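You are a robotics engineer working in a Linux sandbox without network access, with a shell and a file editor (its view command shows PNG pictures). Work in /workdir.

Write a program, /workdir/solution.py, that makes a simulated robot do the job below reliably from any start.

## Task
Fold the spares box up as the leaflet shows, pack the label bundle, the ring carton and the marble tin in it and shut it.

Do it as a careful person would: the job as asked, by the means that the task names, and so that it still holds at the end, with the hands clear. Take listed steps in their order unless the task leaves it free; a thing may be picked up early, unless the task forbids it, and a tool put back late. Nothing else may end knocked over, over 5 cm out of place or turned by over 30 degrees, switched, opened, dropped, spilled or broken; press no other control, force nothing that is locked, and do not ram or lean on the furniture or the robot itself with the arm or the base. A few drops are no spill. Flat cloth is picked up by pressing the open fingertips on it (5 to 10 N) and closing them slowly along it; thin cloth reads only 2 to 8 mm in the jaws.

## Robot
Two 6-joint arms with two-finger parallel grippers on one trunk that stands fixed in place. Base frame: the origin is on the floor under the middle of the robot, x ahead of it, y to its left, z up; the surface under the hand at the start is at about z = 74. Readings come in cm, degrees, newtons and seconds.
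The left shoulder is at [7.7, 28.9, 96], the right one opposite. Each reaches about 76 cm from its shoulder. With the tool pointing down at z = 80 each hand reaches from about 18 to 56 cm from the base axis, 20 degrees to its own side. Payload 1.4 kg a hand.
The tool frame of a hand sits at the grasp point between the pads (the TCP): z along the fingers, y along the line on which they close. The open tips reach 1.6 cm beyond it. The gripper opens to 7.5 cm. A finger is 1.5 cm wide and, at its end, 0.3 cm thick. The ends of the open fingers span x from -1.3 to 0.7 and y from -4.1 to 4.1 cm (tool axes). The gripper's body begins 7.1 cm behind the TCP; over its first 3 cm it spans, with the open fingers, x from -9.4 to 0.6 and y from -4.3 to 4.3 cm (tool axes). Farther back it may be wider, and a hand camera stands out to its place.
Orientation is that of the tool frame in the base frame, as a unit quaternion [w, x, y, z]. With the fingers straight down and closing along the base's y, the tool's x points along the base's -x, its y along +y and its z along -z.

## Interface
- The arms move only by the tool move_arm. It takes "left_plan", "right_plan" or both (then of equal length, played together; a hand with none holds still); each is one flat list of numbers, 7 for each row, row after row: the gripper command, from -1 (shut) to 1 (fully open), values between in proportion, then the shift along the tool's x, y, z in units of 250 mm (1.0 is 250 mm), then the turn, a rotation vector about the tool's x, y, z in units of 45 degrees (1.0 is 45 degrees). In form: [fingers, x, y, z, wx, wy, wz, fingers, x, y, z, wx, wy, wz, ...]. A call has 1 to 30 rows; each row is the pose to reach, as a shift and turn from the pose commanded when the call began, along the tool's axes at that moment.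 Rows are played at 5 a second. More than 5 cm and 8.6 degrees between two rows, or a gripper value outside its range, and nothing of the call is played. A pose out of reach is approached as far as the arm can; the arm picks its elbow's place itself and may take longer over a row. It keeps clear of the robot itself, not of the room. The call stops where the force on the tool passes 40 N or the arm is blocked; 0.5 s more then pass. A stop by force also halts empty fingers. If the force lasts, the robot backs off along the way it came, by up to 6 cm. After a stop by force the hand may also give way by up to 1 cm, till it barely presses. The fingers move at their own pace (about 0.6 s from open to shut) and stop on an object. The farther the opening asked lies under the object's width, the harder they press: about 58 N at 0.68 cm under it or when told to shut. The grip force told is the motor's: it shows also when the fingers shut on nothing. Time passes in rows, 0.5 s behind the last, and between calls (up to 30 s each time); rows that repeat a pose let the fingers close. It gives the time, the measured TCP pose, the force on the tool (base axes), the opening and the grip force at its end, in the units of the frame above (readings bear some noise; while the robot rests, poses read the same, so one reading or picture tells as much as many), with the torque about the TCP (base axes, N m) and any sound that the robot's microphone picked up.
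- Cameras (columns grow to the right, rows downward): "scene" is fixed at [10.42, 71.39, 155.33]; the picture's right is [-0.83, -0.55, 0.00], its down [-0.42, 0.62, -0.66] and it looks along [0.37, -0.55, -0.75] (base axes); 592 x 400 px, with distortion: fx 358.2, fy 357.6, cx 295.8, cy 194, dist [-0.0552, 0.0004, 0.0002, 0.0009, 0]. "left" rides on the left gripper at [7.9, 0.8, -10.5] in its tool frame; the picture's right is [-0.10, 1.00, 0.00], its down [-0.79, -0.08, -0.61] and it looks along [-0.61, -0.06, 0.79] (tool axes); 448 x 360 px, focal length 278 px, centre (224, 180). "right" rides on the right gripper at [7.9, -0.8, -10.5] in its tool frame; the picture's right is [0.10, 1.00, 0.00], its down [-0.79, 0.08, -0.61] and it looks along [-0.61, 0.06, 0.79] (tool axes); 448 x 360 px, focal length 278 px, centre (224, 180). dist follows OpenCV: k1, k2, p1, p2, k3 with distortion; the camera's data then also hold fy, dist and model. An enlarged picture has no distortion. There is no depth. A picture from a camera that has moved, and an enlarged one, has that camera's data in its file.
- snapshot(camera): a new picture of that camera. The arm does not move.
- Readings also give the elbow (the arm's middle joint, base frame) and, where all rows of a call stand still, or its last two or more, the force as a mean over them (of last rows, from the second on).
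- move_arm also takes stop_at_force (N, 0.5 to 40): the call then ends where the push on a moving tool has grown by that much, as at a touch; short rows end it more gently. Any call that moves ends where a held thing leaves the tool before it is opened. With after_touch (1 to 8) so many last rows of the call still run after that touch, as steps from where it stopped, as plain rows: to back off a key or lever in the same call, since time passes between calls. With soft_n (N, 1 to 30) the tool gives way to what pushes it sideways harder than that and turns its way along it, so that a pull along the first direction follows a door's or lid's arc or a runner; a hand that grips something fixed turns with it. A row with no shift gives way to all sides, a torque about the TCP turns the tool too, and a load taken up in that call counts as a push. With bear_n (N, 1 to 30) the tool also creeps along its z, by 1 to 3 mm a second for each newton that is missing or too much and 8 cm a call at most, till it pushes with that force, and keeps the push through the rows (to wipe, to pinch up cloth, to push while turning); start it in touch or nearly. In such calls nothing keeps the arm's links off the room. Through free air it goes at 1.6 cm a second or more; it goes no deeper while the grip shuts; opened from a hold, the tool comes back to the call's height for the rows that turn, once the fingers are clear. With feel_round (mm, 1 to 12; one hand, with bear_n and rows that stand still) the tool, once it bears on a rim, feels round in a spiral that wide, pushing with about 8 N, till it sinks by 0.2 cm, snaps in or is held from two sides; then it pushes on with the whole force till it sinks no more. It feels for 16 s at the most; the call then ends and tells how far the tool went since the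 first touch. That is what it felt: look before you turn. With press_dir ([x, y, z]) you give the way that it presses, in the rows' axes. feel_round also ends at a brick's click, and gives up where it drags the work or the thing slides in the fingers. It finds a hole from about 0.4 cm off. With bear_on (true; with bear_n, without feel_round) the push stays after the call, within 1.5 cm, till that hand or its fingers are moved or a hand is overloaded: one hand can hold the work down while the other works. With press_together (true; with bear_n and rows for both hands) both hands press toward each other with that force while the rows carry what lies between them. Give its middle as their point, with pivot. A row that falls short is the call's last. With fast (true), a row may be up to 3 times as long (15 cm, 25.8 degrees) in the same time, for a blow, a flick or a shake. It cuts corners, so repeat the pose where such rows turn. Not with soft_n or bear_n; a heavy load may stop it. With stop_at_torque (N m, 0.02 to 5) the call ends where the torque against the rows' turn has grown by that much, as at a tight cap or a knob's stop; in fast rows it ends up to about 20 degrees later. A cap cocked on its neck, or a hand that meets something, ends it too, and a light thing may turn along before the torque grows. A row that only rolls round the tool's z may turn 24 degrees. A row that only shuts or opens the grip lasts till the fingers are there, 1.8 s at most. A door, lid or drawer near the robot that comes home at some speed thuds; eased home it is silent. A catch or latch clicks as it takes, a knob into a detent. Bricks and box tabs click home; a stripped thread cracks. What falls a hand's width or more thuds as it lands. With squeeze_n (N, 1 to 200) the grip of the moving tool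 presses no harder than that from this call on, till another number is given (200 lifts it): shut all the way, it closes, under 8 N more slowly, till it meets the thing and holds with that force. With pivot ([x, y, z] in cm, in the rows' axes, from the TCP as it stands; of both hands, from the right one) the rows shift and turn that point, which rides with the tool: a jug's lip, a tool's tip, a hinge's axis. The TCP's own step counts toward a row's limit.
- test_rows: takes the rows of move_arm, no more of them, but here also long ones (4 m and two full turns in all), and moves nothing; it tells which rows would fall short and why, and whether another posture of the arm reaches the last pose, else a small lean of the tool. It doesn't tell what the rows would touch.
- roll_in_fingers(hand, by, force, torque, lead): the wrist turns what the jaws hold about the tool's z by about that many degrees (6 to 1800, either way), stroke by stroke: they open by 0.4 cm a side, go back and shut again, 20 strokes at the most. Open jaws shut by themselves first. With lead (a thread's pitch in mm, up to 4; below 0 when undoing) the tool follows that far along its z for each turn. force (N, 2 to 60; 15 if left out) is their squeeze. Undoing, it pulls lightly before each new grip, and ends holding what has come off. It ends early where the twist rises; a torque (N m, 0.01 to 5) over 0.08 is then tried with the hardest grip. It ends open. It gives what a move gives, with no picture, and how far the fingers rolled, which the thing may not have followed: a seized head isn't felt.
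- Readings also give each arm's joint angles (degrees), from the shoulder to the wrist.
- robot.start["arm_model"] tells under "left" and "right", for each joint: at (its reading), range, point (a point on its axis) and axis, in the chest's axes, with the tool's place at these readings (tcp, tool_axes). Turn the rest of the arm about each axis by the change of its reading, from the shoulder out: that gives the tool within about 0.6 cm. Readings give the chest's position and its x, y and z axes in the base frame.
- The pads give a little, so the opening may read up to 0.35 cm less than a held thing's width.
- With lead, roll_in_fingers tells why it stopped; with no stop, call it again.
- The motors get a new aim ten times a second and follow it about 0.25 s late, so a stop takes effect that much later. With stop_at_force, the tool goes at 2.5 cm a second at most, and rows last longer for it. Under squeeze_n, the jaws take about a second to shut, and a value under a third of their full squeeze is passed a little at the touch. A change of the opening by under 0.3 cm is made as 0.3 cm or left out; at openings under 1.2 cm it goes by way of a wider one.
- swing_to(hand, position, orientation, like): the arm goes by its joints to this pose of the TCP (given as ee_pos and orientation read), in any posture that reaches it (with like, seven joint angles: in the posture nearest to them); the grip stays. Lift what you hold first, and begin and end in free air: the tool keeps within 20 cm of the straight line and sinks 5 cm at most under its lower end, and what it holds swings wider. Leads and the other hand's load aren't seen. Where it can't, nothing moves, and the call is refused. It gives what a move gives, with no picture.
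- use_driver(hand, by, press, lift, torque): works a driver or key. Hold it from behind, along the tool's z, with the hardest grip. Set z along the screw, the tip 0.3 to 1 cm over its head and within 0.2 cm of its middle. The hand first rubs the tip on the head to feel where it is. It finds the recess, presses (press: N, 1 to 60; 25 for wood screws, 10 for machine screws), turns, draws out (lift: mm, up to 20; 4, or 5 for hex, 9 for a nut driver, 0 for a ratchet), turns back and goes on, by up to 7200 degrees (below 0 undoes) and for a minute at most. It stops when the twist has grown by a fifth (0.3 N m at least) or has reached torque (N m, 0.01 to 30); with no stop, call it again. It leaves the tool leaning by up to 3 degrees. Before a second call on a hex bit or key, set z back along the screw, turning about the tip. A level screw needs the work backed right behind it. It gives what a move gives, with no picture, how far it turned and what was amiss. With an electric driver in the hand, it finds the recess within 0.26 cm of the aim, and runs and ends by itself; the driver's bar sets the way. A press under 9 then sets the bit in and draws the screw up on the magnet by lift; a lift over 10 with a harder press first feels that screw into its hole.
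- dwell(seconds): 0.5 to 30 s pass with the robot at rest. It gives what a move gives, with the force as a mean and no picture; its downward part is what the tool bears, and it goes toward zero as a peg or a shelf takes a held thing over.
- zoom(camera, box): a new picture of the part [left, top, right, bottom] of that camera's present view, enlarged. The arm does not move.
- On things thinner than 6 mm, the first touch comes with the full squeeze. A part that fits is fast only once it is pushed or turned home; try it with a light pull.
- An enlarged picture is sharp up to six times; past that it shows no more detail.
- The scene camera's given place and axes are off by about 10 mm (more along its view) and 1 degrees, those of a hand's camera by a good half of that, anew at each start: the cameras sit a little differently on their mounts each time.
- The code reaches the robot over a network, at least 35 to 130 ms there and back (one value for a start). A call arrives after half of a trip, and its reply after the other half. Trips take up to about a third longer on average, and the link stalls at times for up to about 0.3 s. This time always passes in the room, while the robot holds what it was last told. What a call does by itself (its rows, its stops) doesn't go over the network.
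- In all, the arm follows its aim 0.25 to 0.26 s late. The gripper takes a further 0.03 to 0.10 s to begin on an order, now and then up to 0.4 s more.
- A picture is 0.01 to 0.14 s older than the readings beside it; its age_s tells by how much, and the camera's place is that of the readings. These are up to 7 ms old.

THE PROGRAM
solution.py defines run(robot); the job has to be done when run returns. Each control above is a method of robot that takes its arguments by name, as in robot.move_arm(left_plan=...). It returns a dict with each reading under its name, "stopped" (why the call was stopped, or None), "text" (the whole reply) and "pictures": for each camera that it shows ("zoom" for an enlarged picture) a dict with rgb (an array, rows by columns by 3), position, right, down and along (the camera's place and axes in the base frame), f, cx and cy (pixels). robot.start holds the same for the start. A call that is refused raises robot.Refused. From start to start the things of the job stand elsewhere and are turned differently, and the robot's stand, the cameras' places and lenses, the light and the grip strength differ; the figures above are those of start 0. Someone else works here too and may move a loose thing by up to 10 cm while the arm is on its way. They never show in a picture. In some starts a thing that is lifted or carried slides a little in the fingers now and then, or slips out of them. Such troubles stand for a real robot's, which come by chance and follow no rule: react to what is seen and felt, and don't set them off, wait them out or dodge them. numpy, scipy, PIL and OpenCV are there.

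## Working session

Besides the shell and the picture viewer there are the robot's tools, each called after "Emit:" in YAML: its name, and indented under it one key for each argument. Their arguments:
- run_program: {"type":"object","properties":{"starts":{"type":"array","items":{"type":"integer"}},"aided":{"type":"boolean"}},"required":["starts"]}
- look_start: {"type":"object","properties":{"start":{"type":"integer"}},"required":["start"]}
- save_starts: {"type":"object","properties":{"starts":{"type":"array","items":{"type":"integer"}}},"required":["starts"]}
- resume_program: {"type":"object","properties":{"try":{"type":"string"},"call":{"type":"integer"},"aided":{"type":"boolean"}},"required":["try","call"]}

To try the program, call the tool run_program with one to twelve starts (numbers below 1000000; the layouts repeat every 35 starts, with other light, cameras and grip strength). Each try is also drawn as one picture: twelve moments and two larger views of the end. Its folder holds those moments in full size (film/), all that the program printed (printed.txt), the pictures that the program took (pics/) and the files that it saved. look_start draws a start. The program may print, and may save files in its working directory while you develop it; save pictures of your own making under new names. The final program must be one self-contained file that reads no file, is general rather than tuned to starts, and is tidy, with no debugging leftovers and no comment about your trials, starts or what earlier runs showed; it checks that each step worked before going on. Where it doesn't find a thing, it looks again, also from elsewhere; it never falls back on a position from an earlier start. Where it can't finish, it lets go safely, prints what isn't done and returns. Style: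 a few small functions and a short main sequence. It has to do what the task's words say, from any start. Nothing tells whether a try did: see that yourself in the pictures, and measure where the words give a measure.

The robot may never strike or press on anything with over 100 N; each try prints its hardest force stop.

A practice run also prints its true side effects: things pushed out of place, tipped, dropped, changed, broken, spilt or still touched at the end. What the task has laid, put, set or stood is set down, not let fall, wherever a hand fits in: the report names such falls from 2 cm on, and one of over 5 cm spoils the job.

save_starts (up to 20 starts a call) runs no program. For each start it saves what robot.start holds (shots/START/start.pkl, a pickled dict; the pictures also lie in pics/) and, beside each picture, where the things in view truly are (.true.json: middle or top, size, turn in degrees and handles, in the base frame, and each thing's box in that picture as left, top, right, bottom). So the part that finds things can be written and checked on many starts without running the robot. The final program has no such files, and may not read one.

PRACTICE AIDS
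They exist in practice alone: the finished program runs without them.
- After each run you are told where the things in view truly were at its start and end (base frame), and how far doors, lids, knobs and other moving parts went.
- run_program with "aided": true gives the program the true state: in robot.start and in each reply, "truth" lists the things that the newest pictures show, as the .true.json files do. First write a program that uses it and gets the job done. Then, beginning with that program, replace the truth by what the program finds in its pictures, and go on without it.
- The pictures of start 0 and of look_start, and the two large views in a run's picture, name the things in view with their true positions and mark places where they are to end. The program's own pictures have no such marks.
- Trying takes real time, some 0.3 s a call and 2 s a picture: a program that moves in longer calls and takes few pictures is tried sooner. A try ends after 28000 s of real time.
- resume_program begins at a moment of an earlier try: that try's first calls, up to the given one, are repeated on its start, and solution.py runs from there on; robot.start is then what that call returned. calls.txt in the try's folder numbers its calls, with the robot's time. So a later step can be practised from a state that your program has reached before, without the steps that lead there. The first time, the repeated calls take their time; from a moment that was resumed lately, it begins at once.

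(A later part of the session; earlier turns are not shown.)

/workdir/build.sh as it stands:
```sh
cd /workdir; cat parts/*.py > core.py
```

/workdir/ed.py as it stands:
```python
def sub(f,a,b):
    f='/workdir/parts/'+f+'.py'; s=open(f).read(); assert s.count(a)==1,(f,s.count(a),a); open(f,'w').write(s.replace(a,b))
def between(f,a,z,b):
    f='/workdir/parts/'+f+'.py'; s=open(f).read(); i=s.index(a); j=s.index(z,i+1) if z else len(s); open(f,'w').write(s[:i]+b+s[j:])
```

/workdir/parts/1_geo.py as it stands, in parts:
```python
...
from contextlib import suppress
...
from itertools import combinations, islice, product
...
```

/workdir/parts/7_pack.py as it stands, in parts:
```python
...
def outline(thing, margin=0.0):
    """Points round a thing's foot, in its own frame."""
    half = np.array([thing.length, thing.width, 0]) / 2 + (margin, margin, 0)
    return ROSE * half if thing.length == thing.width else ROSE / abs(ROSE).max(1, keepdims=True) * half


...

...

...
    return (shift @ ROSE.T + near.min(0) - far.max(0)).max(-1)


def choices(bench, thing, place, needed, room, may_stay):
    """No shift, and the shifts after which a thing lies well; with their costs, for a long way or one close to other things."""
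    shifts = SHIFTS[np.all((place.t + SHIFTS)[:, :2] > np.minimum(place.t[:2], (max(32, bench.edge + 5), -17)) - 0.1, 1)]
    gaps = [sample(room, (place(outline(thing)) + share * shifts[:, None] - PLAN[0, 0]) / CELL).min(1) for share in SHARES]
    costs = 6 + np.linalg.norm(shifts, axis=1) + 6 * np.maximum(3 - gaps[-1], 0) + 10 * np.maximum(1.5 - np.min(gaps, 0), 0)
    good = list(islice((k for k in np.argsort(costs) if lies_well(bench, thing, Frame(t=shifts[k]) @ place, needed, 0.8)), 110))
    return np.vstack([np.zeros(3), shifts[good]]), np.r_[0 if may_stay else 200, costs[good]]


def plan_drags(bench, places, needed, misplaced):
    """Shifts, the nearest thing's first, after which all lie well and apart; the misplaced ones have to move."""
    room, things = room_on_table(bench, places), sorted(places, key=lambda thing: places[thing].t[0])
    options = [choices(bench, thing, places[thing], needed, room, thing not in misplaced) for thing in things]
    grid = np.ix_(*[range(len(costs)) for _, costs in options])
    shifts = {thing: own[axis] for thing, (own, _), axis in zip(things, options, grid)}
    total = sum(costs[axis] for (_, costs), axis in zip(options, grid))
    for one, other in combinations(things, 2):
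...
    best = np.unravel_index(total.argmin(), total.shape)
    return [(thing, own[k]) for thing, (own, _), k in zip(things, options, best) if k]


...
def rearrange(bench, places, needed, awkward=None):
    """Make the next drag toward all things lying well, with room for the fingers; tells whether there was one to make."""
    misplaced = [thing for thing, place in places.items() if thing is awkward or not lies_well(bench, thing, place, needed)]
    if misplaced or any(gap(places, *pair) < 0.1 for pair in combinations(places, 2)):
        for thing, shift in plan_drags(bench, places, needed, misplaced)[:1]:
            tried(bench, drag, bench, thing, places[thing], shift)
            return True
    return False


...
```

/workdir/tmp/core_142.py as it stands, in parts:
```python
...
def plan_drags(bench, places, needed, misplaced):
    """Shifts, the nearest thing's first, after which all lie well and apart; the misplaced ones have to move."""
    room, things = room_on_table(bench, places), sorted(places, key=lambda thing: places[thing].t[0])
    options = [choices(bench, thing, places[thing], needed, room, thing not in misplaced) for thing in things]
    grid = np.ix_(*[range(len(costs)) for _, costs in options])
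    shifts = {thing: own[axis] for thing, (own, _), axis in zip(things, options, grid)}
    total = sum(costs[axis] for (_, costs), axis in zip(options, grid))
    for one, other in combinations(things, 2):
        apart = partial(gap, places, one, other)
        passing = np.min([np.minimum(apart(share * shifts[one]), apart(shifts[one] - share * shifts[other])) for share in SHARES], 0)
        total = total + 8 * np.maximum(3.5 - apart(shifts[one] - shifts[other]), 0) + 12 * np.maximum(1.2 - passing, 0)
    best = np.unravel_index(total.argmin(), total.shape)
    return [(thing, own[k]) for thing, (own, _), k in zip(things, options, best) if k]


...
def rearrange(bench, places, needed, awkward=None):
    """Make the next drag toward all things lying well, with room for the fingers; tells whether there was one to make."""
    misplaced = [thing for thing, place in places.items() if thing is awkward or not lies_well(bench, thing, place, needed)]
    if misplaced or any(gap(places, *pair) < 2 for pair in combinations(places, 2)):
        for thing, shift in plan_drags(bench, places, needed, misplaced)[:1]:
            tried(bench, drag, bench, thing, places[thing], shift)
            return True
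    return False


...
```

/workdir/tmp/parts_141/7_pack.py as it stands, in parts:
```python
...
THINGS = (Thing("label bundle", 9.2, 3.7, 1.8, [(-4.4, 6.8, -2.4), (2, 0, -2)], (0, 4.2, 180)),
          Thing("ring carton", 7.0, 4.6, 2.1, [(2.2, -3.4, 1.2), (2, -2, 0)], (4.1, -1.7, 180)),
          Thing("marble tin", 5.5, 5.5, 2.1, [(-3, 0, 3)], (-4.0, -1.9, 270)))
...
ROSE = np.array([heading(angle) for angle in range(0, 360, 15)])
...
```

```bash
cd /workdir; python3 - <<'X'
from ed import *
between('7_pack','def gap(places','def choices','''def gap(places, one, other, shift=np.zeros(3), fingers=2.0):
    """How far two things lie apart when one is shifted; the one that is packed first counts with the fingers beside it."""
    def reach(thing, more):
        return places[thing](np.r_[outline(thing), [(1.4 * x, y * (thing.width / 2 + more), 0) for x, y in product((-1, 1), repeat=2)]])

    near, far = (reach(thing, fingers if thing is min(one, other, key=THINGS.index) else -0.5) @ ROSE.T for thing in (one, other))
    return (shift @ ROSE.T + near.min(0) - far.max(0)).max(-1)


''')
between('7_pack','        apart = partial(gap','    best = np.unravel','''        stages = [shift for share in SHARES for shift in (share * shifts[one], shifts[one] - share * shifts[other])]
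        passing, apart = reduce(np.minimum, [gap(places, one, other, shift, 0) for shift in stages]), gap(places, one, other, stages[-1])
        total = total + np.interp(apart, (-10, 0.6, 2.2), (300, 10, 0)) + 12 * np.maximum(1.2 - passing, 0)
''')
sub('7_pack','any(gap(places, *pair) < 2 for','any(gap(places, *pair) < 0.1 for')
sub('1_geo','from functools import partial','from functools import partial, reduce')
X
sh build.sh; sed -i 's/min(gap(P,t,o,k\*s) for/min(gap(P,t,o,k*s,0) for/' t93.py; OMP_NUM_THREADS=1 python3 t93.py; cat tmp/t92.out
```

```text
0 2s l[-3.2  0.1]g8.1 | gap 7.2 room 3.1 
1 2s r[-9.  -3.2]g7.5 | gap 2.5 room 2.7 
2 2s l[-13.9  -1.5]g2.5 | gap 2.5 room 1.5 
3 1s r[-9.2 -6.3]g1.1 | gap 3.1 room 4.6 
4 0s | gap 2.8 room 3.6 
5 2s l[ 1.4 -4.6]g3.5 | gap 2.0 room 2.3 
6 0s | gap 4.7 room 4.2 
7 2s m[3.7 0.4]g9.0 | gap 2.7 room 6.6 
8 5s m[-0.6 -5.7]g11.4 l[-2.9 -5.3]g5.8 r[-4.5 -4.9]g3.6 | gap 2.7 room 3.4 
9 4s r[-5.5  0.1]g5.9 m[-7.2 -0. ]g3.2 l[-4.9 -3.2]g5.1 | gap 3.1 room 2.7 
10 6s m[4.2 0.1]g15.2 l[11.  -9.3]g5.6 r[ -0.  -13.4]g3.5 | gap 2.2 room 4.2 
11 2s m[ 0.1 -9. ]g4.4 | gap 3.4 room 2.0 
12 0s | gap 5.7 room 3.1 
13 0s | gap 5.5 room 2.3 
14 2s l[-3.3  0.1]g4.4 | gap 2.6 room 3.8 
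15 1s l[-4.1  0.4]g6.8 | gap 6.8 room 3.3 
16 4s r[ 0.2 -3.3]g9.0 l[-6.  -1.9]g3.7 | gap 3.7 room 3.2 
17 1s l[ 0.1 -3.6]g3.8 | gap 4.7 room 3.8 
18 4s l[-10.1  -4.6]g5.4 r[-10.5  -5.8]g5.8 | gap 3.5 room 2.8 
19 2s r[-7.3  0.3]g3.6 | gap 2.7 room 3.1 
20 1s m[  1.6 -11.6]g7.0 | gap 6.6 room 1.7 
21 2s m[ 3.6 -1.7]g0.7 l[ 6.3 -0.3]g0.7 | gap 0.5 room 1.9 
22 3s m[-0.  -4.8]g6.4 l[ 3.7 -5.2]g2.2 | gap 1.2 room 2.6 
23 8s m[ -6.  -17.1]g6.5 r[-11.6 -11.9]g1.1 l[-14.   -3.4]g7.3 | gap 0.0 room 1.6 
24 2s m[ 3.  -0.1]g6.2 r[ 0.1 -3.9]g3.4 | gap 3.1 room 2.6 
26 0s | gap 3.1 room 3.1 
27 1s m[-0.3 -5.6]g6.4 | gap 6.4 room 1.2 
28 0s | gap 3.4 room 2.3 
29 5s r[ 0.4 -3.4]g4.5 l[-3.9  1.8]g1.7 | gap 1.7 room 4.2 
33 5s m[-3.3 -5.7]g9.7 l[  4.5 -16. ]g1.6 r[ -1.6 -15.1]g2.4 | gap 1.6 room 2.6 
```

```bash
cd /workdir; cat tmp/t92.out | tail -30; ps aux | grep python | head; wc -l parts/*.py; cat build.sh; cat dev.py
```

```text
agent    29257  0.0  0.0   4320  2656 ?        S    03:34   0:00 grep python
  136 parts/1_geo.py
  252 parts/2_vis.py
  212 parts/3_ctl.py
  161 parts/4_cal.py
  140 parts/4z_survey.py
  366 parts/5_fold.py
  121 parts/6_lid.py
  244 parts/7_pack.py
  159 parts/8_job.py
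 1791 total
cd /workdir; cat parts/*.py > core.py
import sys,pickle,numpy as np,cv2,traceback,time
import core; from core import *
np.set_printoptions(precision=2,suppress=True,linewidth=200)
_log=open('log.txt','w')
def log(*a): print(*a,file=_log,flush=True)
def fm(v): return ','.join('%.1f'%x for x in v)
class D: truth={}; verbose=True; last=None; n0=0
def short(n): return ''.join(w[0] for w in n.split())+('d' if n=='lid' else '')
def tru(r):
    T={t['name'].replace('spares box ',''):t for t in r.get('truth',[])}
    if T: D.now=T; D.truth.update(T)
def angs():
    x=D.now.get('spares box'); s=f"[{fm(x['centre'][:2])} {x['yaw']:g}{' T%g'%x['tilt'] if x['tilt'] else ''}] " if x else ''
    ch=[]
    for n,t in D.now.items():
        if 'now' in t and abs(t['now']-D.shown.get(n,0))>0.9: ch.append(short(n)+'=%.0f'%t['now']); D.shown[n]=t['now']
    if s==D.shown.get(0): s=''
    elif s: D.shown[0]=s
    return s+' '.join(ch)
D.shown={}; D.now={}
_take=Bench.take; _mb=Bench.move_both; _pic=Bench.picture; _wait=Bench.wait
def ideal(a):
    j=joints_for(a.side,a.goal.tool); return j-bent(j,a.flaws)
def take(b,r):
    tru(r); D.last=r; _take(b,r)
    for l in r['text'].split('\n'):
        if any(w in l.lower() for w in ('click','thud','sound','crack','heard')): log('SOUND',l[:150])
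    if MOCK:
        for a in (b.left,b.right): a.joints=ideal(a)
    return r
def caller():
    f=sys._getframe(2)
    while f.f_code.co_name in ('move','work'): f=f.f_back
    return f.f_code.co_name[:9]
def mb(b,routes,**k):
    try: told=_mb(b,routes,**k)
    except Stuck as e: log('STUCK',str(e)[:200],[l[-110:] for l in D.last['text'].split('\n') if 'short' in l]); why(b,routes); raise
    if D.verbose and b.box is not None and caller() not in ('survey','park'):
        log(D.n0+b.robot._n,caller(),*[f"{a.side[0]} {fm(b.box.inv(a.tip()))} e{fm(b.box.R.T@(a.tip()-a.goal.tool(0,0,TIP)))} F{','.join('%.0f'%v for v in b.box.R.T@a.force)} w{a.width:.1f}" for a in routes],angs())
    return told
D.rows={}; _plan=Arm.plan
def plan(a,rows): D.rows[a.side]=rows; return _plan(a,rows)
Arm.plan=plan
def why(b,routes):
    import re,coll; m=re.search(r'\(row (\d+): the arm would meet',D.last['text'])
    if not m: return
    P={a.side:(D.rows[a.side][int(m.group(1))-1] if a in routes else D.rows[a.side][-1])[0] for a in (b.left,b.right)}
    log('model gap',coll.dist(*[coll.parts(h,P[h].t,P[h].R,7.5) for h in P]),*[h[0]+' '+fm(P[h].t)+' j'+fm(joints_for(h,P[h])) for h in P])
def pic(b,c):
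    r=b.robot.snapshot(camera=c); tru(r); p=r['pictures'][c]
    D.pics.append(dict(cam=c,pic=p,camera=getattr(b,c).camera if c!='scene' else None,box=b.box,angles=dict(b.angles),truth=dict(D.now),n=D.n0+b.robot._n,hands={a.side:(a.tool,a.width) for a in (b.left,b.right)}))
    x=angs()
    if x and D.verbose: log('  pic',x)
    return p
def wait(b,s):
    r=_wait(b,s)
    if D.verbose: log('wait',angs())
    return r
D.pics=[]
Bench.take=take; Bench.move_both=mb; Bench.picture=pic; Bench.wait=wait
def see(b,tag='',c=(0,0,3),r=20):
    p=D.scene; Y=stated_camera(p).inv(b.box(*c)); u,v=pixels(p,Y); w=p['f']*r/Y[2]
    x=b.robot.zoom(camera='scene',box=[int(max(0,u-w)),int(max(0,v-w*.67)),int(min(592,u+w)),int(min(400,v+w*.67))]); tru(x)
    if not MOCK: D.pics.append(dict(cam='zoom',pic=x['pictures']['zoom'],box=b.box,angles=dict(b.angles),truth=dict(D.truth),n=D.n0+b.robot._n,hands={a.side:(a.tool,a.width) for a in (b.left,b.right)}))
    log('see',tag,angs())
def state(tag=''): log(tag,{short(n):round(t['now']) for n,t in D.truth.items() if abs(t.get('now',0))>.9})
def save(b,tag):
    r=b.robot; b.robot=None; n=D.n0+r._n; pickle.dump((b,D.scene,n,D.truth),open(f'ck_{tag}.pkl','wb')); b.robot=r; log('CK',tag,n)
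def load(robot,path,call=None):
    b,D.scene,n,D.truth=pickle.load(open('/workdir/'+path,'rb')); b.robot=robot; b.stopped=None; b.clicks=getattr(b,"clicks",0); b.edge=getattr(b,"edge",0); b.locked=getattr(b,"locked",()); D.n0=(call or n)-robot._n; b.take(robot.start); return b
def fresh(robot):
    D.scene=robot.start['pictures']['scene']; tru(robot.start); D.n0=-robot._n; return Bench(robot)
def truebox(b):
    t=D.truth['spares box']; return on_table(*t['centre'][:2],t['yaw'])
def guard(f):
    def run(robot):
        try: f(robot)
        except Exception: log(*[f'{f.name}:{f.lineno}' for f in traceback.extract_tb(sys.exc_info()[2])][1:],repr(sys.exc_info()[1])[:200])
        pickle.dump(D.pics,open('pics.pkl','wb'))
    return run
def mockup(b):
    import os
    b.box=on_table(float(os.environ.get('XC',37.5)),float(os.environ.get('YC',15)),0); park(b,b.left,b.right)
    if not os.environ.get('FF'): core.STIFFNESS[:]=1e9
MOCK=sys.argv[0].endswith('mock.py')

NAMES={'front wall':'front','wall top':'top','inner wall':'inner','back wall':'back','lid':'lid'}
def tname(n):
    w=n.split(); sg=-1 if 'left' in w else 1
    if 'side' in w: return ('side',sg)
    if 'ear' in w: return ('ear',sg,-1 if 'front' in w else 1)
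    if 'wing' in w: return ('wing',sg)
    if 'flap' in w: return 'flap'
    return NAMES.get(n)
def tangles(T=None): return {tname(n):t['now'] for n,t in (T or D.truth).items() if 'now' in t and tname(n)}
def cheat(b,tag=''):
    if MOCK: return
    see(b,tag)
    if not hasattr(b,'off'): b.off=b.box@truebox(b).inv; log('off',fm(b.box.t-truebox(b).t),b.box.yaw-truebox(b).yaw)
    b.box=b.off@truebox(b); b.angles=tangles()

def measure_cheat(b,pics):
    if MOCK: return
    for p in D.pics[-len(pics):]: p['survey']=True
    v=D.verbose; D.verbose=False; x=b.robot.zoom(camera='scene',box=[0,0,592,400]) if False else None
    if not hasattr(b,'off'): b.off=b.box@truebox(b).inv; log('off',fm(b.box.t-truebox(b).t),b.box.yaw-truebox(b).yaw)
    b.box=b.off@truebox(b); b.angles=tangles(); D.now=dict(D.truth); D.verbose=v
    for p,q in zip(D.pics[-len(pics):],pics): p['true']=(b.box,dict(b.angles)); p['pic']=q
    D.shown=dict(D.seen); log(D.n0+b.robot._n,'survey',angs()); D.seen=dict(D.shown)
D.seen={}

def auto(robot,pattern):
    import glob
    def gap(p):
        b=pickle.load(open(p,'rb'))[0]
        return sum(np.abs(a.joints-joints_for(a.side,pose_in(robot.start,a.side))).sum() for a in (b.left,b.right))
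    ps=sorted(glob.glob('/workdir/runs/'+pattern)); p=min(ps,key=gap); log('loaded',p[14:],'%.2f'%gap(p))
    b=load(robot,p[9:]); D.now=dict(D.truth); angs(); D.seen=dict(D.shown); return b

_ft=core.find_thing
def ft(p,t,tol):
    f=_ft(p,t,tol); x=D.now.get(t.name)
    if f or D.verbose: log('  find',t.name[:5],fm([*f.t[:2],f.yaw]) if f else None,'true',fm([*x['centre'],x['yaw'],x['tilt']]) if x else None); return f
core.find_thing=ft
_fp=core.free_place
def fp(*a):
    f=_fp(*a); log('  target',fm(f.t[:2])); return f
core.free_place=fp
_room=core.room_on_table
def room(b,t,p):
    r=_room(b,t,p); np.save('room_%03d.npy'%(D.n0+b.robot._n),np.float16(r)); return r
core.room_on_table=room

_measure=core.measure_box
def nm(k): return k if isinstance(k,str) else k[0][0]+''.join('-+'[v>0] for v in k[1:])
def measure_log(b,pics,expected):
    if MOCK: return
    prior=(b.box,dict(b.angles)); f=_measure(b,pics,expected)
    for p,q in zip(D.pics[-len(pics):],pics): p['pic']=q; p['fit']=(b.box,dict(b.angles)); p['expected']=expected; p['locked']=b.locked
    if 'spares box' not in D.truth:
        log(D.n0+b.robot._n,'survey m%.0f'%f.merit,fm([*b.box.t[:2],b.box.yaw]),*['%s=%.0f'%(nm(k),v) for k,v in b.angles.items() if k in expected or abs(v-prior[1].get(k,0))>6]); return f
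    if not hasattr(b,'off'): b.off=b.box@truebox(b).inv; log('off',fm(b.box.t-truebox(b).t),b.box.yaw-truebox(b).yaw)
    tb=b.off@truebox(b); ta=tangles(); t=D.truth['spares box']
    for p in D.pics[-len(pics):]: p['true']=(tb,ta)
    e=np.r_[tb.inv(b.box.t)[:2],b.box.yaw-tb.yaw]
    log(D.n0+b.robot._n,'survey m%.0f'%f.merit,fm([*b.box.t[:2],b.box.yaw]),*(['ERR',fm(e)] if max(abs(e)/(.6,.6,1.8))>1 else []),*(['T%g'%t['tilt']] if t['tilt'] else []),
        *['%s=%.0f(%+.0f)'%(nm(k),v,b.angles.get(k,0)-v) for k,v in ta.items() if (k in expected and not(k[0]=='ear' and v<0)) or abs(b.angles.get(k,0)-v)>8 or abs(v-D.prev.get(k,0))>15]); D.prev=ta
    return f
D.prev={}
core.measure_box=measure_log
_tried=core.tried
def tried_log(b,step,*a):
    ok=_tried(b,step,*a)
    if not ok: log('NOTE broken off')
    return ok
core.tried=tried_log
def steps(b,first='set_up',last='shut_box'):
    names=[f.__name__ for f in STEPS.values()]
    for n in names[names.index(first):names.index(last)+1]:
        D.verbose=n!='set_up'; getattr(core,n)(b); save(b,n)
```

```bash
cd /workdir; cat parts/8_job.py; cat parts/5_fold.py
```

```text
# ---------------------------------------------------------------- the job

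def retreat(bench):
    """Let go and take both hands clear, whatever has happened."""
    for attempt in range(3):
        try:
            bench.recover()
            return let_go(bench, bench.left, bench.right, height=12)
        except (Stuck, bench.robot.Refused) as why:
            print("While taking the hands clear:", why)


def tried(bench, step, *arguments):
    """Run a step and tell whether it ran through; if not, the hands are taken clear."""
    try:
        step(*arguments)
        bench.recover()
        return True
    except Stuck as why:
        print("A step was broken off:", why)
        retreat(bench)
        return False


def achieve(bench, what, done, step, expected={}, place=None, tries=4):
    """Repeat a step, with the box at a place and a look at it after each time, till it is seen to be done."""
    for attempt in range(tries):
        if done():
            return
        if place:
            tried(bench, line_up, bench, place)
        guess = expected if tried(bench, step, bench) else {name: bent_by(bench, name) for name in expected}
        if not any(tried(bench, survey, bench, guess) for look in range(2)):
            raise Stuck("the box was lost from sight")
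    if not done():
        raise Stuck(f"couldn't {what}")


def crease(bench, name, fold, least, end, expected, place):
    """Fold a panel so far that it stays at the angle least or more; each time a little farther."""
    def step(bench):
        nonlocal end
        rest = bent_by(bench, name)
        end = min(end + (least + 3 - rest) * 1.5 * (rest > least - 20), 178)
        fold(bench, name, end)

    try:
        achieve(bench, f"fold the {name if isinstance(name, str) else name[0]}", lambda: bent_by(bench, name) >= least, step, expected, place, 5)
    except Stuck:
        if bent_by(bench, name) < 0.85 * least:
            raise


def line_up(bench, target):
    """Slide the box to where the next step needs it, unless it lies there."""
    beyond = iter((0.7, 1.3, 2))

    def step(bench):
        spots = {bench.left: (0, 24, 0), bench.right: (0, 0 if bent_by(bench, "front", "top", "inner") > 15 else -12, 0)}
        slide(bench, spots, bench.box, target, next(beyond))
        bench.box = target
        let_go(bench, bench.left, bench.right)

    achieve(bench, "slide the box into place", lambda: np.linalg.norm((bench.box.t - target.t) * (1, 0.5, 0)) < 1.3
            and abs(bench.box.yaw - target.yaw) < 4.5, step, tries=3)


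def tray_place(bench, farther=0):
    """Where the tray is folded: in reach of both hands, and with most of its floor on the table."""
    return on_table(max(37.6 + farther, bench.edge + 6.2), 14.6, 1)


def lid_place(bench):
    return on_table(max(37.3, bench.edge + 6.2), 3, 0)


def set_up(bench):
    """Find the blank, clear the table for it, lay it out between the hands and gauge them on it."""
    find_blank(bench)
    park(bench, bench.left)
    gauge(bench, bench.right, 2.5)
    bench.edge = table_edge(look_from(bench, LOOKOUTS[0]))
    clear_table(bench)
    view_blank(bench, bench.left, 0.5)
    lay_out(bench, tray_place(bench))
    gauge(bench, bench.left, 2.5)
    gauge(bench, bench.right, 0.01)
    clear_table(bench)
    survey(bench)


def near_side_place(bench):
    """The tray's place, or one as much farther out as the left hand needs to get behind the near side."""
    behind = tray_place(bench) @ bench.box.inv @ side_lever(bench, ("side", -1)).at(-7.5, 0).tool
    return tray_place(bench, bench.left.crowding(behind))


def fold_sides(bench):
    for s, place in ((-1, near_side_place(bench)), (1, tray_place(bench))):
        crease(bench, ("side", s), fold_side, 80, 154 + 2 * s, {("ear", s, 1): -15, ("ear", s, -1): -15, ("side", s): 84}, place)


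def fold_ears(bench):
    for e, fold, least, end in ((1, fold_back_ear, 84, 166), (-1, fold_front_ear, 78, 158)):
        for s in (-1, 1):
            crease(bench, ("ear", s, e), fold, least, end, {("ear", s, e): least + 6}, tray_place(bench, 0.8 * (s == e == -1)))


def fold_front(bench):
    achieve(bench, "crease the front wall", lambda: bent_by(bench, "front") > 17 and bent_by(bench, "top", "inner") > 40,
            crease_front, dict(front=28, top=56), tray_place(bench), 6)
    rolled = dict(front=90, top=88, inner=92)
    achieve(bench, "roll the inner wall in till its tabs click", lambda: bench.clicks >= 2, roll_front, rolled, tray_place(bench), 6)
    tried(bench, press_rim, bench)
    bench.angles.update(rolled)
    bench.locked = [*rolled, *[name for s in (-1, 1) for name in (("side", s), ("ear", s, -1))]]
    bench.angles.update({name: 90 for name in bench.locked[3:]})
    survey(bench)


def fold_lid(bench):
    place = lid_place(bench)
    line_up(bench, place)
    for wing in (("wing", -1), ("wing", 1)):
        if wing[1] > 0 or table_under_near_wing(bench):
            tried(bench, achieve, bench, "loosen a wing", lambda: bent_by(bench, wing) > 8, partial(loosen_wing, s=wing[1]),
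                  {wing: 18}, place, 3)
        crease(bench, wing, fold_lid_panel, 87, 174, {wing: 95}, place)
    crease(bench, "flap", fold_lid_panel, 42, 98, dict(flap=55), place)
    achieve(bench, "raise the lid", lambda: bent_by(bench, "back", "lid") > 22, raise_lid, dict(back=33, lid=0))


def pack_things(bench):
    for thing in THINGS:
        achieve(bench, f"pack the {thing.name}", partial(is_packed, bench, thing), partial(pack, thing=thing), tries=8)


def shut_box(bench):
    tucked = {"flap": 86, ("wing", -1): 95, ("wing", 1): 95}
    achieve(bench, "shut the lid", lambda: bent_by(bench, "back", "lid") > 172, shut_lid, {"back": 88, "lid": 93, **tucked})
    if any(bent_by(bench, name) < angle - 15 for name, angle in tucked.items()):
        raise Stuck("a wing or the flap has stayed outside")


STEPS = {"lay the blank out": set_up, "stand the sides up": fold_sides, "fold the ears in": fold_ears,
         "roll the front wall over": fold_front, "fold the lid up": fold_lid, "pack the three things": pack_things,
         "shut the box": shut_box}


def run(robot):
    bench, open_steps = Bench(robot), list(STEPS)
    try:
        for what, step in STEPS.items():
            step(bench)
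            open_steps.remove(what)
    except (Stuck, robot.Refused) as why:
        print(f"Stopped: {why}. Not done: {', '.join(open_steps)}.")
        retreat(bench)
    tried(bench, park, bench, bench.left, bench.right)
# ---------------------------------------------------------------- folding

EASING = np.linspace(0, 1, 25) ** 1.3


def slope(angle):
    """The direction (inward, up) of a panel that is folded by this angle."""
    return np.array([-np.cos(np.radians(angle)), np.sin(np.radians(angle))])


def bent_by(bench, *names):
    return sum(bench.angles.get(name, 0) for name in names)


def hinge_frame(bench, name, along):
    """A frame on the table under a flat panel's hinge: x away from the panel, y along the hinge."""
    panel = PANELS[name]
    axis = np.array([*panel.axis, 0.0])
    return bench.box @ Frame(np.column_stack([np.cross(axis, UP), axis, UP]), (*panel.hinge, 0) + along * axis)


def aside(bench, arm, goal):
    """A waypoint like goal, but on the arm's own side of the box, out of the other hand's way."""
    x, y, z = goal.tool.t
    y = max(y, bench.box.t[1] + 14) if arm.side == "left" else min(y, bench.box.t[1] - 17)
    place = np.array([np.clip(x, 30, 44), y, max(z, TABLE + 11)])
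    swing = bearing(place - SHOULDER[arm.side]) - bearing(goal.tool.t - SHOULDER[arm.side])
    return Way(Frame(turn(swing * UP) @ goal.tool.R, place), goal.width, np.zeros(3), 3)


def come_in(bench, arm, *route, **options):
    bench.move(arm, aside(bench, arm, route[0]), *route, **options)


def let_go(bench, *arms, height=7.5):
    """Ease the hands' push, take them straight up to a height over the table, and then aside; one that holds the box down goes last."""
    routes = {}
    for arm in arms:
        if arm.goal.width < min(arm.width - 0.1, 1):
            bench.release(arm)
        here, goal = arm.tool, arm.goal
        above = Way(Frame(t=max(0, TABLE + height - arm.tip()[2]) * UP) @ here, goal.width, np.zeros(3), 1.5)
        route = [*[Way(here, goal.width, goal.push * share, 1) for share in (0.6, 0.3, 0)], above, aside(bench, arm, above)]
        routes[arm] = [goal] * 4 + route if goal.push[2] < -9 and len(arms) > 1 else route
    count = max(map(len, routes.values()))
    bench.move_both({arm: (route + route[-1:] * 4)[:count] for arm, route in routes.items()}, in_step=True)


def hold_down(bench, arm, spot, roll, force, width=5.0, lean=0, toward=None, brace=(0, 0)):
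    """Press the card to the table at a spot (box frame) with the fingertips, and stay so."""
    point, roll = bench.box((*spot, CARD)[:3]), bench.box.yaw + roll
    R = reaching(arm, point, roll, roll + 180 if toward is None else bench.box.yaw + toward, lean)
    come_in(bench, arm, way(point + 9 * UP, R, width), way(point + 2 * UP, R, width), way(point, R, width, push=-3 * UP, step=0.7),
            *[way(point, R, width, push=bench.box.R @ (*brace, -force) * share) for share in (0.5, 0.75, 1, 1)])


class Lever:
    """The rear finger of an open hand at work on a panel, placed by its distance from the hinge and its height."""

    def __init__(self, bench, arm, name, along, length, roll, effort, grip, depth=0.0):
        self.bench, self.arm, self.hinge, self.flat = bench, arm, hinge_frame(bench, name, along), bent_by(bench, name) < 9
        self.length, self.roll, self.effort, self.grip, self.depth = length, roll, effort, grip, depth
        self.finger, self.lean = -np.sign(roll), 8

    def at(self, u, z, forward=0, up=0, step=1.0, width=OPEN, lean=0):
        R = self.hinge.R @ pointing(self.roll, self.lean + lean)
        return way(self.hinge(u, 0, z), R, width, self.finger, self.hinge.R @ (forward, 0, up), step)

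    def tip(self):
        return self.hinge.inv(self.arm.tip(self.finger))[::2]

    def move(self, *route):
        self.bench.move(self.arm, *route)

    def meet_edge(self, gap):
        """Set the fingertip down, below the panel if that overhangs, and push its pad against the edge; tells whether that resists."""
        at, length = self.at, self.length
        self.move(at(-gap - length, 1.3), *[at(-gap - length, -self.depth, 0, -3, 0.5)] * 2)
        u, z = self.tip()
        floor, press, self.lean = (z, -2, 8) if z > -0.85 else (-1.1, 0, 14)
        for forward in (6, 8, 9):
            self.move(*[at(u + 0.5, floor, forward * share, press) for share in (0.5, 1, 1)])
            u = self.tip()[0]
            if u > -0.7 - length:
                break
        if u > 1.6 - length:
            return False
        self.move(*[at(u, floor - 0.3, self.grip * share, 1.5 * press) for share in (0.6, 0.9, 0.9)])
        return True

    def pry(self):
        """Lift the flat panel by the friction of the pad on its edge; gives the height to which it held."""
        at, length, grip, lift, angle = self.at, self.length, self.grip, 0.6 * self.effort, 0
        u, z = self.tip()
        shift = u + length

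        def on_edge(angle):
            c, s, up = np.cos(np.radians(angle)), np.sin(np.radians(angle)), np.interp(angle, (0, 2, 12), (-1.5, 1, lift))
            return at(shift - length * c, z + length * s, grip * c + up * s, up * c - 0.7 * grip * s)

        for stage in np.split(42 * EASING, (13, 19)):
            self.move(*map(on_edge, stage))
            u, rise = self.tip() - (0, z)
            if np.hypot(min(u - shift, 0), rise) < length - 1.1 or u - shift > 1.5 - length * np.cos(np.radians(stage[-1])):
                self.move(at(u - 1, 4.5))
                self.withdraw()
                break
            angle = np.degrees(np.arcsin(np.clip(rise / length, 0, 0.9)))
            shift, lift = u + length * np.cos(np.radians(angle)), lift + np.clip(0.15 * (stage[-1] - angle), -1, 1)
        self.hinge, self.lean = self.hinge @ Frame(t=(np.clip(shift - 0.3, -1.5, 1.5), 0, 0)), 8
        return length * np.sin(np.radians(angle))

    def withdraw(self):
        self.move(self.at(-1.2 - self.length, 0.6 * self.tip()[1]))

    def behind(self, angle, force, step=0.8):
        """The waypoint at which the finger, from behind the panel, holds it at this angle."""
        c, s, late = np.cos(np.radians(angle)), np.sin(np.radians(angle)), np.clip((angle - 45) / 40, 0, 1)
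        edge = np.array([-self.length * c, max(self.length * s - 1.3, 0.1)])
        face = (self.length - 1.1) * np.array([-c, s]) + (-0.15 * s, CARD / 2 - 0.15 * c)
        along = np.interp(angle, (25, 60, 85, 120, 160), (5, 0, 0, -0.4 * force, 0))
        return self.at(*(edge + late * (face - edge)), force * s + along * c, force * c - along * s / 2, step,
                       np.interp(angle, (45, 85, 140, 170), (OPEN, 3, 3, 2)), np.interp(angle, (85, 160), (0, 14)))

    def angle(self):
        u, z = self.tip()
        return np.degrees(np.arctan2(z - CARD / 2, -u))

    def loosen(self, gaps):
        """Pry the panel up, if it is still flat, till its edge stays off the table; each try begins one of the gaps behind it."""
        if self.flat:
            come_in(self.bench, self.arm, self.at(2 - self.length, 7.5, step=2.5, width=3), self.at(1 - self.length, 3.5, step=2, width=5))
            for gap in gaps:
                if not self.meet_edge(gap) or self.pry() > 2.1:
                    break
            self.withdraw()
        else:
            come_in(self.bench, self.arm, self.at(-0.9 - self.length, 9, step=2.5), self.at(-0.9 - self.length, 2, step=1.5))
        return self

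    def fold(self, end):
        """Fold the loosened panel to the angle end, hold it there, and let it spring back."""
        force, done = self.effort, min(88, end - 15)
        angles = [angle for angle in (6, 9, 12, 15, 19, 24, 30, 37, 45, 52, 60, 67, 74, 81) if angle < done]
        self.move(self.at(-0.9 - self.length, 0.1), *[self.behind(angle, force * min(1, angle / 60)) for angle in (*angles, done, done)])
        for attempt in range(8):
            lag = done - self.angle()
            force, goal = min(force + np.clip(0.2 * lag, -2, 2), 11), min(end, done + np.clip(32 - 1.5 * lag, 0, 30))
            self.move(*[self.behind(angle, force) for angle in (*np.linspace(done, goal, 4)[1:], goal)])
            if done == end:
                break
            done = goal
        self.bench.wait(1)
        self.move(*[self.behind(end * (0.55 + 0.45 * share), 0.5 * force * share, 1.2) for share in np.linspace(1, 0, 6)])


def side_lever(bench, name):
    return Lever(bench, bench.left, name, -2.3 if name[1] < 0 else -3, 5.3, 90, 5.3, 11)


def fold_side(bench, name, end):
    holding, gaps = {-1: (((8, -6.3), 190, 18, 0, 35, 80, (-6, 0)), (1.1, 0.5, 1.9)),
                     1: (((0, 1), 290, 18, 0, 38, 55, (3, 0)), (1.1, 1.9, 0.6))}[name[1]]
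    hold_down(bench, bench.right, *holding)
    side_lever(bench, name).loosen(gaps).fold(end)
    let_go(bench, bench.left, bench.right)


def ear_ways(s, e, angle):
    """The directions (box frame) along an ear at this angle, and in which it swings on."""
    c, n = np.cos(np.radians(angle)), np.sin(np.radians(angle))
    return np.array([-s * n, e * c, 0]), np.array([-s * c, -e * n, 0])


def fold_back_ear(bench, name, end):
    """Sweep a back ear round with the outer fingertip, pushing low so that its side stays upright."""
    s = name[1]

    def at(angle, rise=0.0, gap=0.0, step=0.8):
        along, ahead = ear_ways(s, 1, angle)
        lean, z, width = (np.interp(angle, (0, 50, 120), values) for values in ((3, 6, 20), (1.3, 1.4, 1.8), (5.5, 3.5, 3)))
        R = pointing(268, lean, bearing(ahead))
        point = (s * 10.15, 7.57, z + rise) + 4.3 * along - (CARD / 2 + gap) * ahead - R @ (0.6, -0.25 * s * (angle > 90), 0)
        return way(bench.box(point), bench.box.R @ R, width, -s, 1.5 * bench.box.R @ ahead * (gap == 0), step)

    hold_down(bench, bench.right, (2, -16), 180, 10)
    swing_ear(bench, bench.left, at, bench.angles.get(name, 0), end)


FINGER = np.array([(x, y, -h) for h, back, thick in ((0, -0.7, 0.25), (1.5, -2.3, 0.5)) for x in (0.6, back) for y in (0, thick)])


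def fold_front_ear(bench, name, end):
    """Sweep a front ear round with the inner finger and pinch it toward its side, which the back ear props up."""
    s = name[1]
    R = reaching(bench.right, bench.box(s * 9, -4, 4), bench.box.yaw + 270, bench.box.yaw + (65 if s > 0 else 90), 10, 15)
    offsets = FINGER * (1, s, 1) @ R.T @ bench.box.R

    def at(angle, rise=0.0, gap=0.0, step=0.8):
        along, ahead = ear_ways(s, -1, angle)
        reach = np.interp(angle, (0, 90, 140), (5.0, 4.2, 4.2))
        point = (s * 10.15, -7.57, 3.5 + 0.7 * rise) + reach * along - (np.max(offsets @ ahead) + CARD / 2 + gap) * ahead
        play = np.interp(angle, (80, 125), (2.2, CARD / 2)) if gap else np.interp(angle, (95, 130), (3.0, CARD / 2))
        width = np.clip(10.15 - s * point[0] + play, 2.0, OPEN)
        return way(bench.box(point), R, width, s, 2 * bench.box.R @ ahead * (gap == 0 and angle < 110), step)

    hold_down(bench, bench.left, (-2, 15), 190, 10)
    swing_ear(bench, bench.right, at, bench.angles.get(name, 0), end)


def swing_ear(bench, arm, at, start, end):
    """Take an ear well past square, as it springs back, along the waypoints that at gives for its angles."""
    start = min(start, 0)
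    come_in(bench, arm, at(start, 6.5, 2, 2.5), at(start, gap=2, step=1.5), *map(at, np.linspace(start, 45, 5)))
    bench.move(arm, *map(at, (60, 75, 90, 90)))
    bench.move(arm, *map(at, np.linspace(102, end, 5)), at(end), at(end))
    bench.wait(1)
    bench.move(arm, *[at(angle, gap=0.1, step=1.2) for angle in np.linspace(end, 70, 5)], at(70, 6.5, 0.3, 1.5))
    let_go(bench, bench.left, bench.right, height=9)


def arch_rim(bench):
    """Lift the flat inner wall's edge into an arch till the first crease, at the arch's crown, gives."""
    def lifting(rise, extra=0):
        return lever.at(u + rise ** 2 / 22, z + rise, lever.grip + extra, np.interp(rise, (0, 0.4, 2.3, 3.3), (-1.5, 0.7, 0.1, -0.6)))

    lever = Lever(bench, bench.right, "front", 2, 11.2, 90, 3.4, 13)
    come_in(bench, bench.right, lever.at(-11, 7.5, step=2.5))
    if lever.meet_edge(1.3):
        u, z = lever.tip()
        lever.move(*map(lifting, 4.2 * EASING), lifting(4.2), lifting(4.2))
        if lever.tip()[0] < u + 1.7:
            lever.move(*[lifting(4.5, 2)] * 5)
    u, z = lever.tip()
    lever.move(lever.at(u - 0.5, z), lever.at(u - 2, 7.5, step=1.5))


class Front:
    """The right hand at work on the front wall and its rolled rim; places are (inward, up) from the wall's hinge."""

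    def __init__(self, bench, cant):
        self.bench, self.arm, self.cant, self.hinge = bench, bench.right, cant, hinge_frame(bench, "front", 2)

    def at(self, place, lean, width, finger=0, push=(0, 0), step=0.8):
        R = self.hinge.R @ turn((0, -lean, 0)) @ pointing(90, self.cant, -90)
        return way(self.hinge(place[0], 0, place[1]), R, width, finger, self.hinge.R @ (push[0], 0, push[1]), step)

    def move(self, *route, **options):
        self.bench.move(self.arm, *route, **options)

    @staticmethod
    def on_inner(front, top, inner, length):
        return (0, CARD / 2) + 5.33 * slope(front) + 0.69 * slope(front + top) + length * slope(front + top + inner)

    def pinch_rim(self, front, total):
        """Stand the inner wall up from these angles with the outer finger, till it lies along the pad, and shut the fingers on it."""
        def lifting(total, force=0, back=0, width=OPEN, step=0.6):
            u, z = self.on_inner(front, total - front, 0, 5.2) - np.interp(total, (29, 66), (2.0, 3.3)) * slope(66)
            return self.at((u - back, max(z, 0.6)), 24, width, -1, (force, 0), step)

        total = min(total, 66)
        start = lifting(total, 0, 2.2, step=1.5)
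        self.move(start._replace(tool=Frame(t=7 * UP) @ start.tool, step=2.5), start)
        self.move(*[lifting(angle, 4 + 0.1 * (66 - angle)) for angle in (*np.linspace(total, 66, 5), 66)])
        self.move(*[lifting(66, 3, 0, width) for width in (5, 2.5, 0)])
        self.bench.grip(self.arm, 200)

    def crease_walls(self):
        """With the pinched inner wall, fold the wall's top past square and then the wall up, and let both spring back."""
        def holding(front, top, push=(0, 0), width=0):
            return self.at(self.on_inner(front, top, 0, 1.9), 90 - front - top, width, 0, push)

        self.move(*[holding(0, top, (4, -5)) for top in (70, 85, 100, 113, 113, 113)])
        self.bench.wait(1)
        self.move(*[holding(front, 108 - front / 6 - front, 4.5 * slope(front + 90)) for front in (10, 25, 40, 54, 54, 54)])
        self.move(holding(42, 54, 2 * slope(132)), holding(30, 60), *[holding(30, 60, width=OPEN)] * 4)

    def wall_angle(self):
        u, z = self.hinge.inv(self.arm.tip(-1))[::2]
        return np.degrees(np.arctan2(z - CARD / 2, -u - 0.15))

    def stand_wall(self):
        """Push the wall upright with the outer finger, while the inner one passes over the inner wall."""
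        def standing(front, lean, width, force):
            return self.at((0, CARD / 2) + 4.3 * slope(front) - 0.15 * slope(front + 90), lean, width, -1, force * slope(front + 90))

        rest, across = [bent_by(self.bench, name) for name in ("front", "top", "inner")], slope(155)
        rim = 5.5 * slope(rest[0])
        rim -= np.clip((OPEN - (self.on_inner(*rest, 5.5) - rim) @ across) / 2, 0.5, 1.5) * across
        come_in(self.bench, self.arm, self.at(rim + 7.5 * slope(65), 25, OPEN, -1, step=2), self.at(rim - slope(65), 25, OPEN, -1, step=1.5))
        force, stages = 5.5, [(front, 20 + 0.34 * front) for front in (35, 50, 65, 78, 78) if front > rest[0] - 10]
        self.move(*[standing(front, lean, OPEN, force * front / 88) for front, lean in stages])
        force += np.clip(0.12 * (79 - self.wall_angle()), -2.5, 1.5)
        for attempt in range(4):
            self.move(*[standing(88, 50, OPEN, force)] * 3)
            if self.wall_angle() > 86:
                break
            force += min(0.3 * (90 - self.wall_angle()), 2.5)
        self.move(*[standing(88, 50, width, force) for width in (6.8, 6.1, 6.1)], squeeze_n=200)
        return force

    def roll(self):
        """Take the inner wall down over the ears with the inner finger, while the outer one keeps the wall upright."""
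        def rolling(total):
            inner, strain = max(total - 180, 8), np.clip((total - rest) / 33, 0, 1)
            tip = self.on_inner(88, total - 88 - inner, inner, 3.8) - 0.15 * slope(total + 90)
            span = tip - (-0.4, np.interp(total, (180, 215, 245, 270), (3.8, 2.5, 1.8, 1.5)))
            push = strain * np.interp(total, (180, 190, 215, 260), (5.5, 8, 8, 3)) * slope(np.interp(total, (230, 270), (270, 300)))
            return self.at(tip, bearing(span), np.linalg.norm(span), 1, push + (0.85 * (1 - strain) * need, 0))

        need, rest = self.stand_wall(), 88 + bent_by(self.bench, "top", "inner")
        for stage in ((150, 160, 170), (180, 184), (174, 165), (180, 190, 197), (205, 215), (225, 235), (247, 260)):
            self.bench.work({self.arm: list(map(rolling, (*stage, stage[-1])))})
            if self.arm.width > self.arm.goal.width + 0.8 or self.arm.tip()[2] > self.arm.goal.tool(0, 0, TIP)[2] + 1.8:
                raise Stuck("the inner wall has caught on something")

    def seat_tabs(self):
        """Squeeze the two walls together at their feet, which brings the tabs over their slots, and rock them in."""
        self.bench.work({self.arm: [self.at((1.1, 0.2), 0, 2.9, push=(0, -3))] * 3})
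        for lean, squeeze in ((0, 200), (-4, 30), (-4, 14)):
            self.move(*[self.at((0.35, 0.6), lean, 0)] * 6, squeeze_n=squeeze)
        self.move(*[self.at((0.35, 0.8), 0, 2)] * 3, *[self.at((0, 0.8), 0, OPEN)] * 4, squeeze_n=200)
        self.bench.work({self.arm: [self.at((0, 11), 0, OPEN)]})


def hold_floor(bench):
    hold_down(bench, bench.left, (-2.5, 1.5), 230, 16, 0, 25, 285, (0, -3))


def crease_front(bench):
    front, total = Front(bench, 20), bent_by(bench, "front", "top", "inner")
    hold_floor(bench)
    if total < 14:
        arch_rim(bench)
    else:
        come_in(bench, bench.right, front.at((-9, 12), 24, OPEN, step=2.5))
    front.pinch_rim(bent_by(bench, "front"), max(total, 25))
    front.crease_walls()
    let_go(bench, bench.left, bench.right, height=11)


def roll_front(bench):
    front = Front(bench, 12)
    if bent_by(bench, "front") < 78:
        hold_floor(bench)
        front.roll()
    else:
        press_rim(bench)
        if bench.clicks >= 2:
            return
        come_in(bench, bench.right, front.at((1.1, 8), 0, 5, step=2), front.at((1.1, 1), 0, 5))
    front.seat_tabs()
    let_go(bench, bench.left, bench.right, height=9)


def press_rim(bench):
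    """Press the front wall's rim down, so that the tabs go right home."""
    rim, R = bench.box(0, -7.4, 5.7), bench.box.R @ pointing(90)
    park(bench, bench.right)
    come_in(bench, bench.left, way(rim + 3 * UP, R, 5), way(rim + 0.8 * UP, R, 5, step=0.7))
    for forces in ((5, 10, 16, 22), (25, 28), (31, 34)):
        if forces[0] < 28 or bench.clicks < 2:
            bench.move(bench.left, *[way(rim, R, 5, push=-force * UP) for force in np.repeat(forces, 3)])
    let_go(bench, bench.left, height=10)
```

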